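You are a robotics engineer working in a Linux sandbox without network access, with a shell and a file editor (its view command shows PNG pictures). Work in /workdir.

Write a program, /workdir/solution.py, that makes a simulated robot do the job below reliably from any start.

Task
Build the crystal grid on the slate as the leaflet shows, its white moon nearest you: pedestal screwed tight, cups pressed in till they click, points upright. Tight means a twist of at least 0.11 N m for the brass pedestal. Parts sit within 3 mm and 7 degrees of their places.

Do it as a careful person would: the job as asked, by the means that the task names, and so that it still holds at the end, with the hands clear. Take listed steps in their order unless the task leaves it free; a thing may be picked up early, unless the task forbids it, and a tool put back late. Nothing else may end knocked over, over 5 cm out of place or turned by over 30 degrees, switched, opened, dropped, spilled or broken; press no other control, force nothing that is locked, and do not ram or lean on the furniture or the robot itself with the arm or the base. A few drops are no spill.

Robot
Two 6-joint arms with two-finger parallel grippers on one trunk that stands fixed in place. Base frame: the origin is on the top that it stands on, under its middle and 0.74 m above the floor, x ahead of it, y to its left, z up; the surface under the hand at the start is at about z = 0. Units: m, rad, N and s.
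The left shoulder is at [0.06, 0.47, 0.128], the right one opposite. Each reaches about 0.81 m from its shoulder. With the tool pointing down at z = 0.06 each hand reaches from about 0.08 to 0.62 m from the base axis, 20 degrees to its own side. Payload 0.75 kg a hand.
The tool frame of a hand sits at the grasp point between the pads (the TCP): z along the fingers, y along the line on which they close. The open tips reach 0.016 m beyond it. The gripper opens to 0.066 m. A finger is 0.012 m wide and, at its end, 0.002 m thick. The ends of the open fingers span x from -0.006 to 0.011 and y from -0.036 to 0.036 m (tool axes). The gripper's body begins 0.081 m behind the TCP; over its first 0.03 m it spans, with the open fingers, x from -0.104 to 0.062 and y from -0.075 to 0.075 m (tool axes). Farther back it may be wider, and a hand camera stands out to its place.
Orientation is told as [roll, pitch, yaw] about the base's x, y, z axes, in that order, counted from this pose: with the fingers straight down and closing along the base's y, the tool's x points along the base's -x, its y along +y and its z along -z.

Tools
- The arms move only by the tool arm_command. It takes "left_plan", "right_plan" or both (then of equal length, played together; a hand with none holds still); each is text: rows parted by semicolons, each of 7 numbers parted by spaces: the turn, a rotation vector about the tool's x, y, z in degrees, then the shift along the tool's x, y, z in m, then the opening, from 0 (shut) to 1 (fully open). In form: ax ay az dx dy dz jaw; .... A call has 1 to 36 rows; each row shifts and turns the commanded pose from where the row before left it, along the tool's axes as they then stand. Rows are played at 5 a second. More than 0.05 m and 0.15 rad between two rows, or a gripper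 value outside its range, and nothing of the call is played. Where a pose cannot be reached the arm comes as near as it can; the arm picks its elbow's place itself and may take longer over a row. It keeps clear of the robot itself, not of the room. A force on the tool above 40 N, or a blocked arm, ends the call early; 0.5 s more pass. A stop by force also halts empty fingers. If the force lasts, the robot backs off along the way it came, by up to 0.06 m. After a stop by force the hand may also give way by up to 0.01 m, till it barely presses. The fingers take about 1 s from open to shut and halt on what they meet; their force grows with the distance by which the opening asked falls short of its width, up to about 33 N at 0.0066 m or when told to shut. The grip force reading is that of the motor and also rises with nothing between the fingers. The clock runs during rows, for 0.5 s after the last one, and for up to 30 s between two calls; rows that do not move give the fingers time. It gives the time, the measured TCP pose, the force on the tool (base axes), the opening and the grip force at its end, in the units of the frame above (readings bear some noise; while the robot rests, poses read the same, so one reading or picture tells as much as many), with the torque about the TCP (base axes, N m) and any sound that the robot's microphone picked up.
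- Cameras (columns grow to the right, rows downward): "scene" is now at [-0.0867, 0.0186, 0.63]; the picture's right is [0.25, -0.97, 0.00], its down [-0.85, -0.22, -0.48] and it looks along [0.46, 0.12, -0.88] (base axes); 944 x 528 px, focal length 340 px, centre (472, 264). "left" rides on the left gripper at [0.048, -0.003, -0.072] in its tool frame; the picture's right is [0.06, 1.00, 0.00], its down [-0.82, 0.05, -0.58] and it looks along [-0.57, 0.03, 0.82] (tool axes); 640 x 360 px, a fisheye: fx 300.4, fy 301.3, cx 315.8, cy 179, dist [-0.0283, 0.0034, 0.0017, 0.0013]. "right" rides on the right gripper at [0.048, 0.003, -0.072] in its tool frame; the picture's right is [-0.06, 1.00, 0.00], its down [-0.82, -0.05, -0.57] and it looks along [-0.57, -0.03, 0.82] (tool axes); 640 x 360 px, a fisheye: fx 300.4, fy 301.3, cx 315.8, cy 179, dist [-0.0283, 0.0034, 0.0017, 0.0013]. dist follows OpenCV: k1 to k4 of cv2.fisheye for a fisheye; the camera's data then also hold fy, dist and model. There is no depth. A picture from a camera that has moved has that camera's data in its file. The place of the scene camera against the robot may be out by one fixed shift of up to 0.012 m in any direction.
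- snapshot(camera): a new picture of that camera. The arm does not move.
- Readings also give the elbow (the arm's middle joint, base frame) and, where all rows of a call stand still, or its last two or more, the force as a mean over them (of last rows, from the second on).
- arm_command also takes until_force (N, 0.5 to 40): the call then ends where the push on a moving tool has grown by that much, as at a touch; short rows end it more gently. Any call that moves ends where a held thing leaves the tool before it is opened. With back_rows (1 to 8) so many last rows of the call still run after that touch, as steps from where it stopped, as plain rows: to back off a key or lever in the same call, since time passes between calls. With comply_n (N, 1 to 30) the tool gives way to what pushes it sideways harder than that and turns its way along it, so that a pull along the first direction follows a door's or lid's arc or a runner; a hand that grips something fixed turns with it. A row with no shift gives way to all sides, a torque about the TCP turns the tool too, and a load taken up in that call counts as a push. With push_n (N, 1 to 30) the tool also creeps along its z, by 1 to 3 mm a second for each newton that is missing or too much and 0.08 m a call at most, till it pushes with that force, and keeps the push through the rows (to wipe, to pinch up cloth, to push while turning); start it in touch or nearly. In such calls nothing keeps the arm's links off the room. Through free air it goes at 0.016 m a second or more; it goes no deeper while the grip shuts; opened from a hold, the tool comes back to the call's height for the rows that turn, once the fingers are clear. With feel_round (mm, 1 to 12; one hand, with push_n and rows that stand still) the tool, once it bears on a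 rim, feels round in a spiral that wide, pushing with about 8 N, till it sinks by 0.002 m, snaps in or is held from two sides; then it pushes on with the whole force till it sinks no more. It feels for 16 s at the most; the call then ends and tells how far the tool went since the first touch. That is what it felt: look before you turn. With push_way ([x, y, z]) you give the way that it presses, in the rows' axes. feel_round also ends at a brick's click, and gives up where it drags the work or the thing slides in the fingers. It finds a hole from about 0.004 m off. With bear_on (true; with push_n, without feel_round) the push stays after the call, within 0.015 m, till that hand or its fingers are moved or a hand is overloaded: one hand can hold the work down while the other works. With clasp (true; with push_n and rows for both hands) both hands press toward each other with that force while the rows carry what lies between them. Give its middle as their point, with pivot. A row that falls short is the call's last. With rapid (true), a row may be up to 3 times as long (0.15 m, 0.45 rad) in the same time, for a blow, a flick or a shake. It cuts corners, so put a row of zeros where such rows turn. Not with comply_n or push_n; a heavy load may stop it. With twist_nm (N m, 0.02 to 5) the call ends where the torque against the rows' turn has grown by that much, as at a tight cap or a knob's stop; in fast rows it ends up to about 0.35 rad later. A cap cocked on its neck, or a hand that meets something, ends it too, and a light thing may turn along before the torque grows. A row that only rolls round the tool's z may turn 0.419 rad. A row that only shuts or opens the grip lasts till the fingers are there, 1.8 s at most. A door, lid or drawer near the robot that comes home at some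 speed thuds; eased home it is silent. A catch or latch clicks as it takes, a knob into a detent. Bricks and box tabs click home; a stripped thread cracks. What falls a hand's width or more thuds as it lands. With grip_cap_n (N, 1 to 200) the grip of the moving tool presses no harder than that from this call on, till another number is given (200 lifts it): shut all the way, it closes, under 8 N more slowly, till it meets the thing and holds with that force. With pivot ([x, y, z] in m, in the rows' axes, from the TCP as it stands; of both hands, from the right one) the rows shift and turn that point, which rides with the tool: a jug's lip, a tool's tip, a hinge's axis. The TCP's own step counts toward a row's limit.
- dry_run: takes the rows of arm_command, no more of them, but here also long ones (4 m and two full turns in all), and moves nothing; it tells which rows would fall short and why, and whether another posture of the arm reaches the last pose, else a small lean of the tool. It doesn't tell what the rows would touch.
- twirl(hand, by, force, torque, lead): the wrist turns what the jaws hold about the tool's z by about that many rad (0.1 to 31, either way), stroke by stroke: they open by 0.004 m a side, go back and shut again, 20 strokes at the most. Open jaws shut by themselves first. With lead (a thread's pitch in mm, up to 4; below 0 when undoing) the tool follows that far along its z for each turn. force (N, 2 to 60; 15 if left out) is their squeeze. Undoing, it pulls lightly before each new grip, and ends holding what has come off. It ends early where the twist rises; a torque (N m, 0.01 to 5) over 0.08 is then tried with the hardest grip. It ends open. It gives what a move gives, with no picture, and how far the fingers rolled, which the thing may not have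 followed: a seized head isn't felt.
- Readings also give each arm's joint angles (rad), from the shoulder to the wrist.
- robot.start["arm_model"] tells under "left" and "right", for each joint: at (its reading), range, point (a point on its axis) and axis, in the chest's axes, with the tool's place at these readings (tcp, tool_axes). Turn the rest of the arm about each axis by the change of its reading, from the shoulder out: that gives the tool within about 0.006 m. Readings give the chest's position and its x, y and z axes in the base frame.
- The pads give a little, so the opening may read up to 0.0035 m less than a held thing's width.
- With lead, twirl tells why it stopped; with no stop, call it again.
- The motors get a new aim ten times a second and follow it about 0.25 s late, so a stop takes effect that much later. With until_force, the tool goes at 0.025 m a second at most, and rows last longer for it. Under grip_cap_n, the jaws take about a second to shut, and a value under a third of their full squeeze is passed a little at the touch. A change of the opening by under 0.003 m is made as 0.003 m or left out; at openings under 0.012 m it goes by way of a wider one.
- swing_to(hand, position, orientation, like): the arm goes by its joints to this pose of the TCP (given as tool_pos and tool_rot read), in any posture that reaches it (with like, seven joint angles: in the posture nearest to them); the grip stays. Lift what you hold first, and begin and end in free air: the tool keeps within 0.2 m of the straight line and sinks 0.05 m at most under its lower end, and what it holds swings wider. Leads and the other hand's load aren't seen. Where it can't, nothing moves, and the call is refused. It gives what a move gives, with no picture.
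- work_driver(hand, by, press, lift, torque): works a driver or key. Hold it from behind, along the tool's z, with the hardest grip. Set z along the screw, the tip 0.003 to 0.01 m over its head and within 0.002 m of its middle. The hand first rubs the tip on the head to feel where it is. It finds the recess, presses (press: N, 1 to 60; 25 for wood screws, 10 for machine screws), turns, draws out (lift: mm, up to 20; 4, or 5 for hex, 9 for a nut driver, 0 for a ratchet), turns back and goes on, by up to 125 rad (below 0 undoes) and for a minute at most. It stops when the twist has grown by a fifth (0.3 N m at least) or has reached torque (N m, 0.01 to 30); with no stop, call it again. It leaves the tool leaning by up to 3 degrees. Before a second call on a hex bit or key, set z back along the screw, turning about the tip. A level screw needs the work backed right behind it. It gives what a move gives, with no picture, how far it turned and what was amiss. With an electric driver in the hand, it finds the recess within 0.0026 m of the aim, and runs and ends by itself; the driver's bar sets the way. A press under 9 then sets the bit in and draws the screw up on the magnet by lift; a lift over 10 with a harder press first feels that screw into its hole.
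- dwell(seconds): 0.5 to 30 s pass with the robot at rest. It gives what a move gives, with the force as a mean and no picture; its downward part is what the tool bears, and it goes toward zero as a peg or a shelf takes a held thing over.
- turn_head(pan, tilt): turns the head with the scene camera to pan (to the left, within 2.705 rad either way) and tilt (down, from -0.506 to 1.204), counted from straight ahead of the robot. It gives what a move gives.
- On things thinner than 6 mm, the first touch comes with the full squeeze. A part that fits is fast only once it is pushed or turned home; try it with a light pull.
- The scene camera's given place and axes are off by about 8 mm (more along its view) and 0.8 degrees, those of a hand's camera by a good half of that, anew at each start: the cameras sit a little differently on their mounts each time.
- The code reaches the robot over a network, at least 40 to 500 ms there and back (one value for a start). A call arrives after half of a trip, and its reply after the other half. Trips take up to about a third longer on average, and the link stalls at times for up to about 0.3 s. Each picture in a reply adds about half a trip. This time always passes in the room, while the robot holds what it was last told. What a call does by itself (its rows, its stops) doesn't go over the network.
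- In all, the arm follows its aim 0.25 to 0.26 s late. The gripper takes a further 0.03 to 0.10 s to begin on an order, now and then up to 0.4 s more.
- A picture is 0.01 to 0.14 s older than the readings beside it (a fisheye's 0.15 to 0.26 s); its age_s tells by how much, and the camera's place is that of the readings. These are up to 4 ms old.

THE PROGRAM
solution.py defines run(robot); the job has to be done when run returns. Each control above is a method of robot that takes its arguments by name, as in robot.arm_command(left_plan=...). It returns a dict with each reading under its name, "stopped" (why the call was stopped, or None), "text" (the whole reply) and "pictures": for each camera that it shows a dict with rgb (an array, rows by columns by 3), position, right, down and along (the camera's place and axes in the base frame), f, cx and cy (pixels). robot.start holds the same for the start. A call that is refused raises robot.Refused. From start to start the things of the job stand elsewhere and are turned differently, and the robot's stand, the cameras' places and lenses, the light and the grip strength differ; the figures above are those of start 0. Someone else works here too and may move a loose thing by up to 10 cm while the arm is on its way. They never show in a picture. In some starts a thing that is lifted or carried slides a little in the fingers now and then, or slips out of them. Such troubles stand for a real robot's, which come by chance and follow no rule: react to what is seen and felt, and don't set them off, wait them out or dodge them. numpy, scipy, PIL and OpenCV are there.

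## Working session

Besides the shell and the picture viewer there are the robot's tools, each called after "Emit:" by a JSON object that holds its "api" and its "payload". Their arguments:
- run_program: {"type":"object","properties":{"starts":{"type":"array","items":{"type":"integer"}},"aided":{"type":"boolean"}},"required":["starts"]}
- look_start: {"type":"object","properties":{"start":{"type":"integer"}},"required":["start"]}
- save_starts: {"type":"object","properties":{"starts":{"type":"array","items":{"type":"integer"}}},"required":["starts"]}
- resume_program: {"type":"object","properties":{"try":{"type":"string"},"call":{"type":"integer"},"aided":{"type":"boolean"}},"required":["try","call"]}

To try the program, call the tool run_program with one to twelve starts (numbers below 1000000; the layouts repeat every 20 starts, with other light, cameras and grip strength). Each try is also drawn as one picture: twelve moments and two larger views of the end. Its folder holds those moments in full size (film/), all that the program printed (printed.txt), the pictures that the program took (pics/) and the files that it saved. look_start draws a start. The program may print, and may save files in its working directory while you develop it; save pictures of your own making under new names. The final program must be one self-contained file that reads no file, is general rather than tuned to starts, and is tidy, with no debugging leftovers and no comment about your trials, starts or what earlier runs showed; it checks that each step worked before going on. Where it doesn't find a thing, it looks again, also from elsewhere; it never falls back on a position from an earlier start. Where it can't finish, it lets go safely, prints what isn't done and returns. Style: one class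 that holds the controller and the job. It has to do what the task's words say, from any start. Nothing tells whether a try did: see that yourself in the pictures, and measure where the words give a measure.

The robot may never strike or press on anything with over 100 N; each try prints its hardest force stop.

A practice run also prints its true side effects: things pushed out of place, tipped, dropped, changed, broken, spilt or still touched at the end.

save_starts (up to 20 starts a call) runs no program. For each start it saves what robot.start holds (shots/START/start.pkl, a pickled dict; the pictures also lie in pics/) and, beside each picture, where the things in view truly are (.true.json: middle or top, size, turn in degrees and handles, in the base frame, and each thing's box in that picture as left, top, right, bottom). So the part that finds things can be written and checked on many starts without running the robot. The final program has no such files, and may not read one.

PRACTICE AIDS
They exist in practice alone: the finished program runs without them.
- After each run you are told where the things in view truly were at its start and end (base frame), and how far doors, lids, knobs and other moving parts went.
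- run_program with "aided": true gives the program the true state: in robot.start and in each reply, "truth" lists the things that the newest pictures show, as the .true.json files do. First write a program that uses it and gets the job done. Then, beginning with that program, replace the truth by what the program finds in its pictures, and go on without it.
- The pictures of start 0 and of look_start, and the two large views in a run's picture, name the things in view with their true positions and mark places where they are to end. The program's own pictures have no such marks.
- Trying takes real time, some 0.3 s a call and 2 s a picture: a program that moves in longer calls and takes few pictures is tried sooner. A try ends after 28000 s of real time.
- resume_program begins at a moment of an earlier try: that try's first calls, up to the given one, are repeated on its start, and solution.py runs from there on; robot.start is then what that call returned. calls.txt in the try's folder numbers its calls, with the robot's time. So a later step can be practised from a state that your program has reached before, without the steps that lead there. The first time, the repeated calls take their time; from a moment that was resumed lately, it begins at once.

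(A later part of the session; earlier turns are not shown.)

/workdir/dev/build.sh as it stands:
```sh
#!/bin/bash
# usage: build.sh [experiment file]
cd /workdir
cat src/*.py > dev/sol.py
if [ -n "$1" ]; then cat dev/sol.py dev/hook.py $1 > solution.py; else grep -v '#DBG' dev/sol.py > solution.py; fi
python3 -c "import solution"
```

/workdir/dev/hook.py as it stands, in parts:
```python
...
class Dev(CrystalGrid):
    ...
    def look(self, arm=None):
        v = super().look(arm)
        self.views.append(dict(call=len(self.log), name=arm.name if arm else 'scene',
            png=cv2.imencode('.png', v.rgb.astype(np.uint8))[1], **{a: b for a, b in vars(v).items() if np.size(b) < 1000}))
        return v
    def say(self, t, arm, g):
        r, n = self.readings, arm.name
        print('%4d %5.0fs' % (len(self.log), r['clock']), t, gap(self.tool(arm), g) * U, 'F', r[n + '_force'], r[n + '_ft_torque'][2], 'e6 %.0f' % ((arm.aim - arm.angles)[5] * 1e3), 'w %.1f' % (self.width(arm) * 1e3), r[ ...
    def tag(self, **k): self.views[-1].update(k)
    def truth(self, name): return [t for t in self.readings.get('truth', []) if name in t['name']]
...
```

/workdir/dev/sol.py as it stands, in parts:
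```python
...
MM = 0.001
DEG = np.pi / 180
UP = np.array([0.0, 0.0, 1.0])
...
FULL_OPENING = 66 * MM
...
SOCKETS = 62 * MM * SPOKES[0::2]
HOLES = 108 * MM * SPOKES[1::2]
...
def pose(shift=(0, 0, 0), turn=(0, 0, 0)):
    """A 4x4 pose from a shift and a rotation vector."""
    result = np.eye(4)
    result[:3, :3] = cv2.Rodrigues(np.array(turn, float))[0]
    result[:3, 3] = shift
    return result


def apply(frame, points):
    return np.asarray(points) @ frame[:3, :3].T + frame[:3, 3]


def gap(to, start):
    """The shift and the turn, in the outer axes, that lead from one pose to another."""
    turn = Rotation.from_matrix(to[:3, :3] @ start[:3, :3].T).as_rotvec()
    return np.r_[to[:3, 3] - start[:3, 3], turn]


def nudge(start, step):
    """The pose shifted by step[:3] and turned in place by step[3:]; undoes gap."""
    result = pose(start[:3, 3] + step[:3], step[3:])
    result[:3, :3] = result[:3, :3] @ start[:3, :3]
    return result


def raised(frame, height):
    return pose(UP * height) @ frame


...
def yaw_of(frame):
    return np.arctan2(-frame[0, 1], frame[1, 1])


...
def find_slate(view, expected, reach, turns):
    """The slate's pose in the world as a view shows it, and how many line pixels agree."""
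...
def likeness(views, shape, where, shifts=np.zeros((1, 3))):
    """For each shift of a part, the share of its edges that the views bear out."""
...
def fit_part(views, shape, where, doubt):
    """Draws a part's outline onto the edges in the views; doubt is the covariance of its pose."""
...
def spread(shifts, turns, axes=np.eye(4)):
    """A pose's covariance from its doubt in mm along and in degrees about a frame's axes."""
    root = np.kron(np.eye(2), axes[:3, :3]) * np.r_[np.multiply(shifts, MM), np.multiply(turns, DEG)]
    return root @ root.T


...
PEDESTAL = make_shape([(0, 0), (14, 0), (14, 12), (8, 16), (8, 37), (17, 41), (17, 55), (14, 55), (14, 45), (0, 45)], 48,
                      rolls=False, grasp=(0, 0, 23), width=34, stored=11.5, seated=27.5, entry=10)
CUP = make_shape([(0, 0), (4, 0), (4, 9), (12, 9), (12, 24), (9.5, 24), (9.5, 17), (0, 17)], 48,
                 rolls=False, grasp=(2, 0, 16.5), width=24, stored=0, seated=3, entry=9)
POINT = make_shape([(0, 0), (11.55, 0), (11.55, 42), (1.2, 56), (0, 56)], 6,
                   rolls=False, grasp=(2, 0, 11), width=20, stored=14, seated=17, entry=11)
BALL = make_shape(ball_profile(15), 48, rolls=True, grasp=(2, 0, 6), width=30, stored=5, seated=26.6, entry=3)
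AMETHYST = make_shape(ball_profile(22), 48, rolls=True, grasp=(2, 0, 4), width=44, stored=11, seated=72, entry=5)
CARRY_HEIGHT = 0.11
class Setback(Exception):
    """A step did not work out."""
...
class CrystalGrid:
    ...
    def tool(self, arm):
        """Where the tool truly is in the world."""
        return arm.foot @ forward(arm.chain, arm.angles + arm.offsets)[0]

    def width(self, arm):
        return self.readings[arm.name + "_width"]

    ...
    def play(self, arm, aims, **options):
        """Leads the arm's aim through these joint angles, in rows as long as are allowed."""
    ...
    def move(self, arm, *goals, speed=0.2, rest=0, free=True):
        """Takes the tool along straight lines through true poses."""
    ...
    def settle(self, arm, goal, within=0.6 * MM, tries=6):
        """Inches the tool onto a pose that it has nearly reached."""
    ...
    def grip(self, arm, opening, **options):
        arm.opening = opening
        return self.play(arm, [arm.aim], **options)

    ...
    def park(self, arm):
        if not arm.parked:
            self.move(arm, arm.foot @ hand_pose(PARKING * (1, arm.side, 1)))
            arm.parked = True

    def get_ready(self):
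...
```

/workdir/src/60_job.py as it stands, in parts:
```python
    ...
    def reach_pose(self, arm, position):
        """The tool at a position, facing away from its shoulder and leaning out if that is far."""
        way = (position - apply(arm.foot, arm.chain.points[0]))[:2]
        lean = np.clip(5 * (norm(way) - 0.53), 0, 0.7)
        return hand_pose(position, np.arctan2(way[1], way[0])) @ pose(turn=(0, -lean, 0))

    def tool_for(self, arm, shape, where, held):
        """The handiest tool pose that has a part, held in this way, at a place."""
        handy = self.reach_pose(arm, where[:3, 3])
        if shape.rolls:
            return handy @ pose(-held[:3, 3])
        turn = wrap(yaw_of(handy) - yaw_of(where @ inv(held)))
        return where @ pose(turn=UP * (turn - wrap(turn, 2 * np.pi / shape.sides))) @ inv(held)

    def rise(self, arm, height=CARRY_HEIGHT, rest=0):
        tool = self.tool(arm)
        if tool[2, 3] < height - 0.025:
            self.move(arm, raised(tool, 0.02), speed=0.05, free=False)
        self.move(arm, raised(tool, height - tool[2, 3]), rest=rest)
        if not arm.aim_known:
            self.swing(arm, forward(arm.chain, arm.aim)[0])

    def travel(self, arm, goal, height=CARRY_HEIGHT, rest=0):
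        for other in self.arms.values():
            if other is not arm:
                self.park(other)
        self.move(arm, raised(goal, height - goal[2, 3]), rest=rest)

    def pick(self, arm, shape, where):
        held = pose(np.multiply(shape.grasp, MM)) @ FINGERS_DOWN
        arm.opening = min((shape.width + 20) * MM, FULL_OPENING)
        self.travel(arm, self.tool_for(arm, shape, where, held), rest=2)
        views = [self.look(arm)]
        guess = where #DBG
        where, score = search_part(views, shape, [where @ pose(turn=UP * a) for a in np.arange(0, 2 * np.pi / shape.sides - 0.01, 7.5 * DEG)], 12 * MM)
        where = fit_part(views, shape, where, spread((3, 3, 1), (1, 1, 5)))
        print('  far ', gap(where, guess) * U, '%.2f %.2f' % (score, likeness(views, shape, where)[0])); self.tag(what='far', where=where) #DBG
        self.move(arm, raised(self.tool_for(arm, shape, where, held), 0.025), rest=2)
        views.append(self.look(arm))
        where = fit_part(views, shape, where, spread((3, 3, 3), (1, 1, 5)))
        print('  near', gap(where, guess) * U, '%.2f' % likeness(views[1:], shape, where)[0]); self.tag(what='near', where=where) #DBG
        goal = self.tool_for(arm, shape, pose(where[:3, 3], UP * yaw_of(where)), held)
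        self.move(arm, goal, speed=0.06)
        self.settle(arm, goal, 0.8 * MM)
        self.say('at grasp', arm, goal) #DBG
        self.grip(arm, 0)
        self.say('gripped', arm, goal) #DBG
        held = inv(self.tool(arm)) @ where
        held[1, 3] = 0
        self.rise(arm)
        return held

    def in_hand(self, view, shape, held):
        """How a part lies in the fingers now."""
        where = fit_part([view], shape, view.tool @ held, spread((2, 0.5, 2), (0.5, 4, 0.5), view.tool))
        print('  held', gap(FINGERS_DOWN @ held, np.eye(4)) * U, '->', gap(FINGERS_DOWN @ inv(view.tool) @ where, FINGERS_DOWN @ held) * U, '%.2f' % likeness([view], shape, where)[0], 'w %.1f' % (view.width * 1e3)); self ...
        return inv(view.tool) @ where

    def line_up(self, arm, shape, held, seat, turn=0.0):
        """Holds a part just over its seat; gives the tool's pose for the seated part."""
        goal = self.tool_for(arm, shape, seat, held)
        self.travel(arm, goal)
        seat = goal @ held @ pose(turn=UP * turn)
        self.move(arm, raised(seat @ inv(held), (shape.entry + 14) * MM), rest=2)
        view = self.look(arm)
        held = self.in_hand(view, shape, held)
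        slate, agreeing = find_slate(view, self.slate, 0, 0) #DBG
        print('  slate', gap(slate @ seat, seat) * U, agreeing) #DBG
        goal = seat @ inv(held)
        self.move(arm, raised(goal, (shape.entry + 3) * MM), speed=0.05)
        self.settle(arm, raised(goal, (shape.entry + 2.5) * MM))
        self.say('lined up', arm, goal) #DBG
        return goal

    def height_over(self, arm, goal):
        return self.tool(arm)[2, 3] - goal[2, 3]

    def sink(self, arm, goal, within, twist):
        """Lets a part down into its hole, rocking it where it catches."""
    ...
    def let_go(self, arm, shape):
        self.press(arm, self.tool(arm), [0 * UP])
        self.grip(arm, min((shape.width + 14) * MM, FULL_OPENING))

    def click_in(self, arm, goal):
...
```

Emit:
{"api": "resume_program", "payload": {"try": "011_start1", "call": 129, "aided": true}}

```text
start 1: the program ran to its end; ended at 209 s after 46 calls; force stops 0; side effects: grid pedestal is still touched; picture: runs/012_start1/film.png
truly, at the start (base frame, m): amethyst ball middle [0.323, -0.23, 0.036], turned 90.0 degrees; red stone ball middle [0.176, -0.265, 0.03], turned 90.0 degrees; milky quartz point middle [0.118, 0.34, 0.039], turned 98.0 degrees; orange stone ball middle [0.176, 0.265, 0.03], turned 90.0 degrees; pink calcite point middle [0.183, 0.34, 0.039], turned 115.0 degrees; yellow stone ball middle [0.108, -0.265, 0.03], turned 90.0 degrees; milky quartz point middle [0.248, 0.34, 0.039], turned 132.0 degrees; green stone ball middle [0.108, 0.265, 0.03], turned 90.0 degrees; pink calcite point middle [0.118, -0.34, 0.039], turned 149.0 degrees; teal stone ball middle [0.244, -0.265, 0.03], turned 90.0 degrees; milky quartz point middle [0.183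, -0.34, 0.039], turned 166.0 degrees; blue stone ball middle [0.244, 0.265, 0.03], turned 90.0 degrees; pink calcite point middle [0.248, -0.34, 0.039], turned -177.0 degrees; brass pedestal middle [0.323, 0.23, 0.037], turned 90.0 degrees; brass cup middle [0.118, 0.195, 0.025], turned 90.0 degrees; brass cup middle [0.178, 0.195, 0.025], turned 90.0 degrees
truly, at the end (base frame, m): amethyst ball middle [0.323, -0.23, 0.036], turned 90.0 degrees; red stone ball middle [0.176, -0.265, 0.03], turned 90.0 degrees; milky quartz point middle [0.118, 0.34, 0.039], turned 98.0 degrees; orange stone ball middle [0.176, 0.265, 0.03], turned 90.0 degrees; pink calcite point middle [0.183, 0.34, 0.039], turned 115.0 degrees; yellow stone ball middle [0.108, -0.265, 0.03], turned 90.0 degrees; milky quartz point middle [0.248, 0.34, 0.039], turned 132.0 degrees; green stone ball middle [0.108, 0.265, 0.03], turned 90.0 degrees; pink calcite point middle [0.118, -0.34, 0.039], turned 149.0 degrees; teal stone ball middle [0.244, -0.265, 0.03], turned 90.0 degrees; milky quartz point middle [0.183, -0.34, 0.039], turned 166.0 degrees; blue stone ball middle [0.244, 0.265, 0.03], turned 90.0 degrees; pink calcite point middle [0.248, -0.34, 0.039], turned -177.0 degrees; brass pedestal middle [0.218, 0.0, 0.053], turned 137.0 degrees; brass cup middle [0.118, 0.195, 0.025], turned 90.0 degrees; brass cup middle [0.178, 0.195, 0.025], turned 90.0 degrees
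 146   199s turn -0.37 [ 0.1 -0.9 -0.4 -0.3  0.   0.3] F [0.1, -3.3, 7.8] 0.15 e6 -7 w 31.7 20.8
[([0.218, -0.001, 0.053], 156.0)] [ 0.1 -0.6 -0.  -0.  -0.   0.1]
 149   200s turn -0.41 [ 0.  -0.9 -0.4 -0.3 -0.1  0.2] F [0.5, -2.4, 4.3] 0.15 e6 -6 w 31.7 21.5
[([0.218, -0.001, 0.053], 153.0)] [ 0.1 -0.6  0.   0.  -0.1  0.1]
 152   201s turn -0.45 [ 0.  -0.8 -0.5 -0.3 -0.1  0.2] F [0.7, -3.3, 5.1] 0.16 e6 -6 w 31.7 21.1
[([0.218, -0.001, 0.053], 151.0)] [ 0.1 -0.6 -0.1 -0.1 -0.   0.1]
 155   202s turn -0.49 [ 0.  -0.8 -0.5 -0.2 -0.2  0.1] F [0.2, -2.2, 4.7] 0.19 e6 -6 w 31.7 20.7
[([0.218, -0.001, 0.053], 149.0)] [ 0.1 -0.6 -0.   0.  -0.1  0. ]
 158   203s turn -0.53 [ 0.1 -0.6 -0.5 -0.2 -0.2  0.2] F [-0.6, -0.5, 3.7] 0.2 e6 -8 w 31.7 21.1
[([0.218, -0.001, 0.053], 148.0)] [ 0.3 -0.5 -0.  -0.  -0.1  0. ]
 161   204s turn -0.57 [ 0.1 -0.4 -0.5 -0.2 -0.1  0.2] F [-1.6, 1.8, 2.4] 0.15 e6 -6 w 31.7 20.7
[([0.218, -0.001, 0.053], 146.0)] [ 0.1 -0.5 -0.  -0.  -0.1  0. ]
 164   206s turn -0.61 [ 0.2 -0.4 -0.5 -0.2 -0.   0.2] F [-1.0, 1.8, 1.8] 0.21 e6 -6 w 31.7 21.2
[([0.218, 0.0, 0.053], 144.0)] [ 0.2 -0.6 -0.  -0.  -0.1  0.1]
 167   207s turn -0.65 [ 0.2 -0.4 -0.5 -0.2  0.   0.3] F [-1.0, 2.0, 3.0] 0.25 e6 -8 w 31.7 21.6
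[([0.218, 0.0, 0.053], 142.0)] [ 0.2 -0.6 -0.  -0.  -0.1  0.1]
 170   208s turn -0.69 [ 0.3 -0.2 -0.4 -0.1  0.   0.4] F [-1.3, 0.7, 2.4] 0.28 e6 -9 w 31.7 21.1
[([0.218, 0.0, 0.053], 140.0)] [ 0.3 -0.4  0.1  0.  -0.1  0. ]
 173   209s turn -0.73 [ 0.3 -0.2 -0.4 -0.1 -0.   0.3] F [0.3, -1.1, 6.3] 0.27 e6 -9 w 31.7 21.2
[([0.218, 0.0, 0.053], 137.0)] [ 0.3 -0.4  0.1  0.  -0.1  0.1]
-0.730573207598046
```

```bash
cd /workdir && python3 - <<'E'
p='src/60_job.py'; s=open(p).read()
a=s.index('    def line_up'); b=s.index('    def height_over')
s=s[:a]+'''    def track_slate(self, view):
        slate, agreeing = find_slate(view, self.slate, 0, 0)
        print('  slate', gap(slate, np.eye(4)) * U, agreeing) #DBG
        if agreeing > 400:
            self.slate = slate

    def line_up(self, arm, shape, held, place, turn=0.0):
        """Holds a part just over its seat; gives the tool's pose for the seated part."""
        goal = self.tool_for(arm, shape, self.slate @ place, held)
        self.travel(arm, goal)
        place = inv(self.slate) @ goal @ held @ pose(turn=UP * turn)
        self.move(arm, raised(self.slate @ place @ inv(held), (shape.entry + 14) * MM), rest=2)
        view = self.look(arm)
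        held = self.in_hand(view, shape, held)
        self.track_slate(view)
        goal = self.slate @ place @ inv(held)
        self.move(arm, raised(goal, (shape.entry + 3) * MM), speed=0.05)
        self.settle(arm, raised(goal, (shape.entry + 2.5) * MM), 1.2 * MM if shape.rolls else 0.6 * MM)
        self.say('lined up', arm, goal) #DBG
        return goal

'''+s[b:]
s+='''    def screw_down(self, arm, goal):
        twists = []
        for stroke in range(6):
            while arm.angles[5] > -2.55:
                rising = len(twists) > 8 and max(twists[-2:]) > np.median(twists) + 0.07
                goal = nudge(goal, np.r_[0, 0, 0, 0, 0, -0.08 if rising else -0.32])
                goal[:2, 3] = (goal[:2, 3] + self.tool(arm)[:2, 3]) / 2
                reply = self.move(arm, raised(goal, self.height_over(arm, goal) - 2 * MM), free=False)
                twists.append(reply[arm.name + "_ft_torque"][2])
                if rising and np.mean(twists[-3:]) > np.median(twists) + 0.17:
                    print(twists) #DBG
                    self.say('tight', arm, goal) #DBG
                    return True
            self.say('stroke', arm, goal) #DBG
            if self.height_over(arm, goal) > 5.5 * MM:
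                return False
            self.let_go(arm, PEDESTAL)
            self.play(arm, [np.r_[arm.aim[:5], 2.8]] * 2)
            self.track_slate(self.look(arm))
            goal = self.reach_pose(arm, apply(self.slate, UP * 0.052)) @ pose(turn=-UP * 2.8)
            self.settle(arm, goal)
            self.grip(arm, 0)
        print(twists) #DBG
        return False

    def put(self, arm, shape, held, place):
        goal = self.line_up(arm, shape, held, place, 2.8 * (shape is PEDESTAL))
        if shape is PEDESTAL:
            done = self.sink(arm, goal, 5.5 * MM, 5 * DEG) and self.screw_down(arm, goal)
        elif shape is CUP:
            done = self.sink(arm, goal, 4.5 * MM, 5 * DEG) and self.click_in(arm, goal)
        else:
            done = self.sink(arm, goal, 2 * MM, 2.5 * DEG)
        self.let_go(arm, shape)
        self.rise(arm, max(CARRY_HEIGHT, goal[2, 3] + 0.06), rest=2)
        view = self.look(arm)
        self.track_slate(view)
        where = fit_part([view], shape, self.slate @ place, spread((2, 2, 2), (3, 3, 3)))
        print('  PUT', done, gap(where, self.slate @ place) * U, '%.2f' % likeness([view], shape, where)[0]); self.tag(what='put', where=where, seat=self.slate @ place) #DBG

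'''
s=s.replace('''        held = inv(self.tool(arm)) @ where
''','''        if self.width(arm) < (shape.width - 6) * MM:
            raise Setback("missed")
        held = inv(self.tool(arm)) @ pose(where[:3, 3], UP * yaw_of(where))
''')
open(p,'w').write(s)
p='dev/hook.py'; s=open(p).read()
s=s.replace("def tag(self, **k): self.views[-1].update(k)","def tag(self, **k): self.views[-1].update(k, part=getattr(self, 'now', None))")
open(p,'w').write(s)
E
cat > dev/e8.py <<'E'
def experiment(j):
    L, R = j.arms['left'], j.arms['right']
    j.get_ready(); j.look(); j.tag(what='scene')
    steps = [('pedestal', PEDESTAL, .323, .23, np.zeros(3))]
    steps += [('cup', CUP, x, y, HOLES[h]) for x, y, h in ((.238, .195, 0), (.178, .195, 1), (.118, .195, 2), (.118, -.195, 3), (.178, -.195, 4), (.238, -.195, 5))]
    steps += [(n, POINT, x, y, SOCKETS[h]) for n, x, y, h in (('pink', .248, -.34, 0), ('white', .183, -.34, 5), ('pink', .118, -.34, 4), ('white', .118, .34, 3), ('pink', .183, .34, 2), ('white', .248, .34, 1))]
    steps += [(n, BALL, x, y, HOLES[h]) for n, x, y, h in (('green', .108, .265, 5), ('blue', .244, .265, 3), ('orange', .176, .265, 1), ('yellow', .108, -.265, 0), ('red', .176, -.265, 2), ('teal', .244, -.265, 4))]
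    steps += [('amethyst', AMETHYST, .323, -.23, np.zeros(3))]
    for n, shape, x, y, p in steps:
        arm = L if y > 0 else R; j.now = n
        print('==', n, x, y, len(j.log))
        try:
            held = j.pick(arm, shape, pose((x - .218, y, shape.stored * MM)))
            j.put(arm, shape, held, pose(p + UP * shape.seated * MM))
        except Setback as e:
            print('SETBACK', e); j.rise(arm, 0.15, rest=2); j.grip(arm, FULL_OPENING); j.look(arm); j.tag(what='setback'); j.park(arm); j.look(); j.tag(what='scene')
    j.park(R); j.look(); j.tag(what='scene')
    print('.' * 1500)
E
dev/build.sh dev/e8.py
```

```text
(no output)
```

Emit:
{"api": "run_program", "payload": {"starts": [0,2,4], "aided": true}}

```text
start 0: the program ran to its end; ended at 478 s after 362 calls; force stops 0; side effects: none; picture: runs/013_start0/film.png
truly, at the start (base frame, m): amethyst ball middle [0.323, -0.23, 0.036], turned 90.0 degrees; red stone ball middle [0.176, -0.265, 0.03], turned 90.0 degrees; milky quartz point middle [0.118, 0.34, 0.039], turned 98.0 degrees; orange stone ball middle [0.176, 0.265, 0.03], turned 90.0 degrees; pink calcite point middle [0.183, 0.34, 0.039], turned 115.0 degrees; yellow stone ball middle [0.108, -0.265, 0.03], turned 90.0 degrees; milky quartz point middle [0.248, 0.34, 0.039], turned 132.0 degrees; green stone ball middle [0.108, 0.265, 0.03], turned 90.0 degrees; pink calcite point middle [0.118, -0.34, 0.039], turned 149.0 degrees; teal stone ball middle [0.244, -0.265, 0.03], turned 90.0 degrees; milky quartz point middle [0.183, -0.34, 0.039], turned 166.0 degrees; blue stone ball middle [0.244, 0.265, 0.03], turned 90.0 degrees; pink calcite point middle [0.248, -0.34, 0.039], turned -177.0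 degrees; brass pedestal middle [0.323, 0.23, 0.037], turned 90.0 degrees; brass cup middle [0.118, 0.195, 0.025], turned 90.0 degrees; brass cup middle [0.178, 0.195, 0.025], turned 90.0 degrees
truly, at the end (base frame, m): amethyst ball middle [0.323, -0.23, 0.036], turned 90.0 degrees; red stone ball middle [0.176, -0.265, 0.03], turned 90.0 degrees; milky quartz point middle [0.118, 0.34, 0.039], turned 98.0 degrees; orange stone ball middle [0.176, 0.265, 0.03], turned 90.0 degrees; pink calcite point middle [0.183, 0.34, 0.039], turned 115.0 degrees; yellow stone ball middle [0.108, -0.265, 0.03], turned 90.0 degrees; milky quartz point middle [0.248, 0.34, 0.039], turned 132.0 degrees; green stone ball middle [0.108, 0.265, 0.03], turned 90.0 degrees; pink calcite point middle [0.118, -0.34, 0.039], turned 149.0 degrees; teal stone ball middle [0.244, -0.265, 0.03], turned 90.0 degrees; milky quartz point middle [0.249, -0.054, 0.042], turned -150.0 degrees; blue stone ball middle [0.244, 0.265, 0.03], turned 90.0 degrees; pink calcite point middle [0.281, 0.0, 0.042], turned -150.0 degrees; brass pedestal middle [0.218, 0.0, 0.053], turned -133.0 degrees; brass cup middle [0.125, 0.054, 0.028], turned 82.0 degrees; brass cup middle [0.218, 0.108, 0.028], turned 91.0 degrees
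 row 10 (right hand): the arm was blocked (upper arm on something outside); the commanded pose is now the measured one
  [361] arm_command None ['the right upper arm leant on something, up to 21 N', 'hardest press of base, trunk or arm so far: 68 N', 'stops so far: 1']
  [362] arm_command stopped in row 3 (right hand): the arm was blocked (upper arm on something outside); the commanded pose is now the measured one ['the right upper arm leant on something, up to 43 N', 'hardest press of base, trunk or arm so far: 68 N', 'stops so far: 2', 'stopped in row 3 (right hand): the arm was blocked (upper arm on something outside); the commanded pose is now the measured one']
Traceback (most recent call last):
  File "solution.py", line 813, in experiment
    held = j.pick(arm, shape, pose((x - .218, y, shape.stored * MM)))
  File "solution.py", line 638, in pick
    self.travel(arm, self.tool_for(arm, shape, where, held), rest=2)
    ~~~~~~~~~~~^^^^^^^^^^^^^^^^^^^^^^^^^^^^^^^^^^^^^^^^^^^^^^^^^^^^^
  File "solution.py", line 633, in travel
    self.move(arm, raised(goal, height - goal[2, 3]), rest=rest)
    ~~~~~~~~~^^^^^^^^^^^^^^^^^^^^^^^^^^^^^^^^^^^^^^^^^^^^^^^^^^^
  File "solution.py", line 512, in move
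    reply = self.play(arm, aims + aims[-1:] * rest)
  File "solution.py", line 488, in play
    raise Setback(reply["stopped"] or f"the {arm.name} arm fell short")
<run_path>.Setback: stopped in row 10 (right hand): the arm was blocked (upper arm on something outside); the commanded pose is now the measured one

During handling of the above exception, another exception occurred:

Traceback (most recent call last):
  File "solution.py", line 797, in run
    try: experiment(job)
         ~~~~~~~~~~^^^^^
  File "solution.py", line 816, in experiment
    print('SETBACK', e); j.rise(arm, 0.15, rest=2); j.grip(arm, FULL_OPENING); j.look(arm); j.tag(what='setback'); j.park(arm); j.look(); j.tag(what='scene')
                         ~~~~~~^^^^^^^^^^^^^^^^^^^
  File "solution.py", line 625, in rise
    self.move(arm, raised(tool, height - tool[2, 3]), rest=rest)
    ~~~~~~~~~^^^^^^^^^^^^^^^^^^^^^^^^^^^^^^^^^^^^^^^^^^^^^^^^^^^
  File "solution.py", line 512, in move
    reply = self.play(arm, aims + aims[-1:] * rest)
  File "solution.py", line 488, in play
    raise Setback(reply["stopped"] or f"the {arm.name} arm fell short")
<run_path>.Setback: stopped in row 3 (right hand): the arm was blocked (upper arm on something outside); the commanded pose is now the measured one

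start 2: the program ran to its end; ended at 471 s after 373 calls; force stops 0; side effects: none; picture: runs/013_start2/film.png
truly, at the start (base frame, m): amethyst ball middle [0.323, -0.23, 0.036], turned 90.0 degrees; red stone ball middle [0.176, -0.265, 0.03], turned 90.0 degrees; milky quartz point middle [0.118, 0.34, 0.039], turned 98.0 degrees; orange stone ball middle [0.176, 0.265, 0.03], turned 90.0 degrees; pink calcite point middle [0.183, 0.34, 0.039], turned 115.0 degrees; yellow stone ball middle [0.108, -0.265, 0.03], turned 90.0 degrees; milky quartz point middle [0.248, 0.34, 0.039], turned 132.0 degrees; green stone ball middle [0.108, 0.265, 0.03], turned 90.0 degrees; pink calcite point middle [0.118, -0.34, 0.039], turned 149.0 degrees; teal stone ball middle [0.244, -0.265, 0.03], turned 90.0 degrees; milky quartz point middle [0.183, -0.34, 0.039], turned 166.0 degrees; blue stone ball middle [0.244, 0.265, 0.03], turned 90.0 degrees; pink calcite point middle [0.248, -0.34, 0.039], turned -177.0 degrees; brass pedestal middle [0.323, 0.23, 0.037], turned 90.0 degrees; brass cup middle [0.118, 0.195, 0.025], turned 90.0 degrees; brass cup middle [0.178, 0.195, 0.025], turned 90.0 degrees
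truly, at the end (base frame, m): amethyst ball middle [0.323, -0.23, 0.036], turned 90.0 degrees; red stone ball middle [0.176, -0.265, 0.03], turned 90.0 degrees; milky quartz point middle [0.118, 0.34, 0.039], turned 98.0 degrees; orange stone ball middle [0.176, 0.265, 0.03], turned 90.0 degrees; pink calcite point middle [0.183, 0.34, 0.039], turned 115.0 degrees; yellow stone ball middle [0.108, -0.265, 0.03], turned 90.0 degrees; milky quartz point middle [0.248, 0.34, 0.039], turned 132.0 degrees; green stone ball middle [0.108, 0.265, 0.03], turned 90.0 degrees; pink calcite point middle [0.118, -0.34, 0.039], turned 149.0 degrees; teal stone ball middle [0.244, -0.265, 0.03], turned 90.0 degrees; milky quartz point middle [0.249, -0.054, 0.042], turned 150.0 degrees; blue stone ball middle [0.244, 0.265, 0.03], turned 90.0 degrees; pink calcite point middle [0.28, 0.0, 0.042], turned -150.0 degrees; brass pedestal middle [0.218, -0.001, 0.053], turned -149.0 degrees; brass cup middle [0.125, 0.053, 0.028], turned 90.0 degrees; brass cup middle [0.218, 0.107, 0.028], turned 90.0 degrees
 row 10 (right hand): the arm was blocked (upper arm on something outside); the commanded pose is now the measured one
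  [372] arm_command None ['the right upper arm leant on something, up to 18 N', 'hardest press of base, trunk or arm so far: 59 N', 'stops so far: 1']
  [373] arm_command stopped in row 3 (right hand): the arm was blocked (upper arm on something outside); the commanded pose is now the measured one ['the right upper arm leant on something, up to 43 N', 'hardest press of base, trunk or arm so far: 59 N', 'stops so far: 2', 'stopped in row 3 (right hand): the arm was blocked (upper arm on something outside); the commanded pose is now the measured one']
Traceback (most recent call last):
  File "solution.py", line 813, in experiment
    held = j.pick(arm, shape, pose((x - .218, y, shape.stored * MM)))
  File "solution.py", line 638, in pick
    self.travel(arm, self.tool_for(arm, shape, where, held), rest=2)
    ~~~~~~~~~~~^^^^^^^^^^^^^^^^^^^^^^^^^^^^^^^^^^^^^^^^^^^^^^^^^^^^^
  File "solution.py", line 633, in travel
    self.move(arm, raised(goal, height - goal[2, 3]), rest=rest)
    ~~~~~~~~~^^^^^^^^^^^^^^^^^^^^^^^^^^^^^^^^^^^^^^^^^^^^^^^^^^^
  File "solution.py", line 512, in move
    reply = self.play(arm, aims + aims[-1:] * rest)
  File "solution.py", line 488, in play
    raise Setback(reply["stopped"] or f"the {arm.name} arm fell short")
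<run_path>.Setback: stopped in row 10 (right hand): the arm was blocked (upper arm on something outside); the commanded pose is now the measured one

During handling of the above exception, another exception occurred:

Traceback (most recent call last):
  File "solution.py", line 797, in run
    try: experiment(job)
         ~~~~~~~~~~^^^^^
  File "solution.py", line 816, in experiment
    print('SETBACK', e); j.rise(arm, 0.15, rest=2); j.grip(arm, FULL_OPENING); j.look(arm); j.tag(what='setback'); j.park(arm); j.look(); j.tag(what='scene')
                         ~~~~~~^^^^^^^^^^^^^^^^^^^
  File "solution.py", line 625, in rise
    self.move(arm, raised(tool, height - tool[2, 3]), rest=rest)
    ~~~~~~~~~^^^^^^^^^^^^^^^^^^^^^^^^^^^^^^^^^^^^^^^^^^^^^^^^^^^
  File "solution.py", line 512, in move
    reply = self.play(arm, aims + aims[-1:] * rest)
  File "solution.py", line 488, in play
    raise Setback(reply["stopped"] or f"the {arm.name} arm fell short")
<run_path>.Setback: stopped in row 3 (right hand): the arm was blocked (upper arm on something outside); the commanded pose is now the measured one

start 4: the program ran to its end; ended at 444 s after 386 calls; force stops 0; side effects: none; picture: runs/013_start4/film.png
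truly, at the start (base frame, m): amethyst ball middle [0.323, -0.23, 0.036], turned 90.0 degrees; red stone ball middle [0.176, -0.265, 0.03], turned 90.0 degrees; milky quartz point middle [0.118, 0.34, 0.039], turned 98.0 degrees; orange stone ball middle [0.176, 0.265, 0.03], turned 90.0 degrees; pink calcite point middle [0.183, 0.34, 0.039], turned 115.0 degrees; yellow stone ball middle [0.108, -0.265, 0.03], turned 90.0 degrees; milky quartz point middle [0.248, 0.34, 0.039], turned 132.0 degrees; green stone ball middle [0.108, 0.265, 0.03], turned 90.0 degrees; pink calcite point middle [0.118, -0.34, 0.039], turned 149.0 degrees; teal stone ball middle [0.244, -0.265, 0.03], turned 90.0 degrees; milky quartz point middle [0.183, -0.34, 0.039], turned 166.0 degrees; blue stone ball middle [0.244, 0.265, 0.03], turned 90.0 degrees; pink calcite point middle [0.248, -0.34, 0.039], turned -177.0 degrees; brass pedestal middle [0.323, 0.23, 0.037], turned 90.0 degrees; brass cup middle [0.118, 0.195, 0.025], turned 90.0 degrees; brass cup middle [0.178, 0.195, 0.025], turned 90.0 degrees
truly, at the end (base frame, m): amethyst ball middle [0.323, -0.23, 0.036], turned 90.0 degrees; red stone ball middle [0.176, -0.265, 0.03], turned 90.0 degrees; milky quartz point middle [0.118, 0.34, 0.039], turned 98.0 degrees; orange stone ball middle [0.176, 0.265, 0.03], turned 90.0 degrees; pink calcite point middle [0.183, 0.34, 0.039], turned 115.0 degrees; yellow stone ball middle [0.108, -0.265, 0.03], turned 90.0 degrees; milky quartz point middle [0.248, 0.34, 0.039], turned 132.0 degrees; green stone ball middle [0.108, 0.265, 0.03], turned 90.0 degrees; pink calcite point middle [0.118, -0.34, 0.039], turned 149.0 degrees; teal stone ball middle [0.244, -0.265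, 0.03], turned 90.0 degrees; milky quartz point middle [0.25, -0.055, 0.042], turned 150.0 degrees; blue stone ball middle [0.244, 0.265, 0.03], turned 90.0 degrees; pink calcite point middle [0.28, -0.001, 0.042], turned -151.0 degrees; brass pedestal middle [0.218, -0.001, 0.053], turned -168.0 degrees; brass cup middle [0.125, 0.053, 0.028], turned 83.0 degrees; brass cup middle [0.218, 0.107, 0.028], turned 91.0 degrees
 row 10 (right hand): the arm was blocked (upper arm on something outside); the commanded pose is now the measured one
  [385] arm_command None ['the right upper arm leant on something, up to 23 N', 'hardest press of base, trunk or arm so far: 56 N', 'stops so far: 1']
  [386] arm_command stopped in row 3 (right hand): the arm was blocked (upper arm on something outside); the commanded pose is now the measured one ['the right upper arm leant on something, up to 42 N', 'hardest press of base, trunk or arm so far: 56 N', 'stops so far: 2', 'stopped in row 3 (right hand): the arm was blocked (upper arm on something outside); the commanded pose is now the measured one']
Traceback (most recent call last):
  File "solution.py", line 813, in experiment
    held = j.pick(arm, shape, pose((x - .218, y, shape.stored * MM)))
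  File "solution.py", line 638, in pick
    self.travel(arm, self.tool_for(arm, shape, where, held), rest=2)
    ~~~~~~~~~~~^^^^^^^^^^^^^^^^^^^^^^^^^^^^^^^^^^^^^^^^^^^^^^^^^^^^^
  File "solution.py", line 633, in travel
    self.move(arm, raised(goal, height - goal[2, 3]), rest=rest)
    ~~~~~~~~~^^^^^^^^^^^^^^^^^^^^^^^^^^^^^^^^^^^^^^^^^^^^^^^^^^^
  File "solution.py", line 512, in move
    reply = self.play(arm, aims + aims[-1:] * rest)
  File "solution.py", line 488, in play
    raise Setback(reply["stopped"] or f"the {arm.name} arm fell short")
<run_path>.Setback: stopped in row 10 (right hand): the arm was blocked (upper arm on something outside); the commanded pose is now the measured one

During handling of the above exception, another exception occurred:

Traceback (most recent call last):
  File "solution.py", line 797, in run
    try: experiment(job)
         ~~~~~~~~~~^^^^^
  File "solution.py", line 816, in experiment
    print('SETBACK', e); j.rise(arm, 0.15, rest=2); j.grip(arm, FULL_OPENING); j.look(arm); j.tag(what='setback'); j.park(arm); j.look(); j.tag(what='scene')
                         ~~~~~~^^^^^^^^^^^^^^^^^^^
  File "solution.py", line 625, in rise
    self.move(arm, raised(tool, height - tool[2, 3]), rest=rest)
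    ~~~~~~~~~^^^^^^^^^^^^^^^^^^^^^^^^^^^^^^^^^^^^^^^^^^^^^^^^^^^
  File "solution.py", line 512, in move
    reply = self.play(arm, aims + aims[-1:] * rest)
  File "solution.py", line 488, in play
    raise Setback(reply["stopped"] or f"the {arm.name} arm fell short")
<run_path>.Setback: stopped in row 3 (right hand): the arm was blocked (upper arm on something outside); the commanded pose is now the measured one
```

```bash
cd /workdir; grep -n -B1 -A0 'leant' runs/013_start0/printed.txt | cut -c1-200 | head -20; grep -v -e '^  \[' -e sink -e 'at grasp' -e gripped runs/013_start0/printed.txt | cut -c1-150 | sed -n '23,75p'
```

```text
167-== pink 0.118 -0.34 359
168:  [360] arm_command stopped in row 10 (right hand): the arm was blocked (upper arm on something outside); the commanded pose is now the measured one ['the right upper arm leant on something, up to
169-SETBACK stopped in row 10 (right hand): the arm was blocked (upper arm on something outside); the commanded pose is now the measured one
170:  [361] arm_command None ['the right upper arm leant on something, up to 21 N', 'hardest press of base, trunk or arm so far: 68 N', 'stops so far: 1']
171:  [362] arm_command stopped in row 3 (right hand): the arm was blocked (upper arm on something outside); the commanded pose is now the measured one ['the right upper arm leant on something, up to 
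== pedestal 0.323 0.23 39
  far  [ 1.2 -0.9 -1.7 -0.6 -0.8  0. ] 0.68 0.68
  near [ 0.8 -0.6 -1.3  0.  -0.   0. ] 0.71
  held [ -0.3   0.  -23.5   0.1   0.1  44.9] -> [-0.5  0.1  0.9  0.2  0.4 -0. ] 0.54 w 31.2
  slate [ 0.1  0.3  0.1 -0.   0.   0. ] 2810
  57   101s lined up [-0.8 -0.6 12.3  0.1 -0.2  0.2] F [1.6, -6.6, -1.3] 0.07 e6 -2 w 31.2 33.1
  77   128s stroke [0.1 0.5 2.  0.1 0.1 0.2] F [0.1, -2.0, 7.6] 0.09 e6 -7 w 31.2 33.2
  slate [ 0.7 -0.1  0.2 -0.  -0.1  0.1] 3120
 100   160s stroke [ 0.1  0.1 -1.  -0.1  0.1  0.3] F [0.1, -1.1, 8.1] 0.1 e6 -11 w 31.6 32.9
  slate [ 0.4 -0.2  0.1 -0.   0.  -0. ] 3128
 124   192s stroke [-0.  -0.4 -0.1 -0.3  0.   0.4] F [-1.1, 3.7, 1.0] 0.1 e6 -14 w 32.0 32.8
  slate [ 0.3 -0.4  0.1 -0.  -0.   0.1] 3067
[0.1, 0.08, 0.07, 0.04, 0.07, 0.1, 0.09, 0.08, 0.03, 0.07, 0.13, 0.12, 0.09, 0.1, 0.11, 0.11, 0.09, 0.1, 0.07, 0.08, 0.09, 0.05, 0.09, 0.07, 0.1, 0.1,
 144   217s tight [ 0.7 -0.1 -0.5 -0.3 -0.2  1.1] F [-1.0, 0.4, 5.8] 0.67 e6 -27 w 31.6 33.3
  slate [ 0.3 -0.6 -0.1 -0.1 -0.   0. ] 2909
  PUT True [ 0.3 -0.3 -1.6  0.5  0.5 -0. ] 0.68
== cup 0.238 0.195 149
  far  [ 0.5 -0.4 -0.3 -0.3 -0.2 -0. ] 0.64 0.67
  near [ 1.1 -1.  -1.9 -0.8 -0.8  0. ] 0.68
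  held [ -1.9   0.  -15.9  -0.1  -0.1  52.6] -> [ 0.2  0.  -0.2 -0.  -0.5 -0. ] 0.55 w 21.8
  slate [ 0.4 -0.8  0.1 -0.   0.  -0. ] 1923
 162   238s lined up [ 0.3 -0.5 12.3 -0.3 -0.2 -0. ] F [0.6, -1.9, 1.5] -0.06 e6 6 w 21.8 32.9
 166   243s press 12 [ 0.4 -0.4 -0.7  0.2 -0.   0. ] F [2.9, -2.7, 13.6] 0.04 e6 -6 w 21.8 33.3
 167   244s press 18 [ 0.6 -0.6 -1.6  0.2 -0.2  0. ] F [2.2, -2.5, 17.9] -0.01 e6 -7 w 21.8 32.8
  slate [ 0.1 -1.  -0.   0.   0.   0. ] 2118
  PUT True [ 0.9 -1.5 -1.7 -5.5 -2.6  0. ] 0.72
== cup 0.178 0.195 172
  far  [ 0.4 -0.2 -0.4 -0.2 -0.3  0. ] 0.63 0.63
  near [ 1.  -0.9 -2.2 -0.6 -0.5 -0. ] 0.71
  held [ -1.9   0.  -15.6   0.2  -0.2  67.5] -> [ 0.1 -0.1  0.   0.  -0.5  0. ] 0.53 w 22.2
  slate [ 0.5 -1.2  0.2 -0.1 -0.1 -0.1] 2262
 192   272s lined up [-1.2 -1.  11.   0.  -0.1 -0.1] F [2.5, -4.8, -1.7] -0.05 e6 2 w 22.2 32.6
 196   276s press 12 [ 0.6 -0.2 -0.9  0.2 -0.   0.1] F [0.3, -3.5, 11.1] -0.1 e6 3 w 22.2 32.8
 197   278s press 18 [ 0.5 -0.6 -1.8  0.1 -0.1  0.1] F [2.3, -3.7, 14.1] -0.11 e6 2 w 22.2 33.2
  slate [ 0.1 -0.8 -0.1 -0.   0.1 -0. ] 2254
  PUT True [ 0.5 -0.9 -1.8 -3.1 -1.6  0. ] 0.68
== cup 0.118 0.195 202
  far  [ 0.3 -0.1 -0.5 -0.4 -0.1 -0. ] 0.63 0.63
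  near [ 0.8 -1.  -2.  -0.9 -0.4  0. ] 0.71
  held [ -1.3   0.  -15.5  -0.4  -0.1  75.6] -> [ 0.5 -0.1 -3.2  0.  -0.7  0. ] 0.52 w 21.8
  slate [ 0.4 -0.6  0.1 -0.   0.   0. ] 2320
 217   300s lined up [ 0.  -0.6 11.4 -0.  -0.3 -0. ] F [0.3, -4.2, -1.6] 0.02 e6 1 w 21.8 33.2
 220   303s press 12 [-0.1 -0.4 -1.2 -0.1 -0.  -0.1] F [1.1, -3.3, 13.3] -0.03 e6 -4 w 21.8 33.2
 221   305s press 18 [-0.1 -0.4 -1.4 -0.1 -0.  -0.1] F [1.3, -2.5, 16.4] -0.03 e6 -4 w 21.8 33.0
 222   306s press 24 [ 0.3 -0.8 -2.2 -0.3 -0.  -0. ] F [1.0, -4.4, 20.4] -0.03 e6 -5 w 21.8 32.6
  slate [ 0.2 -0.2 -0.   0.  -0.   0. ] 2540
  PUT True [ 0.2 -1.  -1.1 -3.9 -0.5  0. ] 0.73
== cup 0.118 -0.195 227
  far  [ 0.2  0.1 -0.8  0.2 -0.1  0. ] 0.69 0.69
  near [ 0.2  0.7 -1.5  1.1 -0.2  0.1] 0.67
  held [ -2.7   0.  -15.7   0.1   0.2 -75.5] -> [ 0.2  0.1 -0.2 -0.  -1.3 -0. ] 0.63 w 21.8
  slate [ 0.2 -0.4  0.3  0.1 -0.   0. ] 2603
 245   335s lined up [-0.2  0.2 11.9  0.  -0.2  0.4] F [0.1, -3.0, -3.3] -0.03 e6 -5 w 21.8 33.2
```

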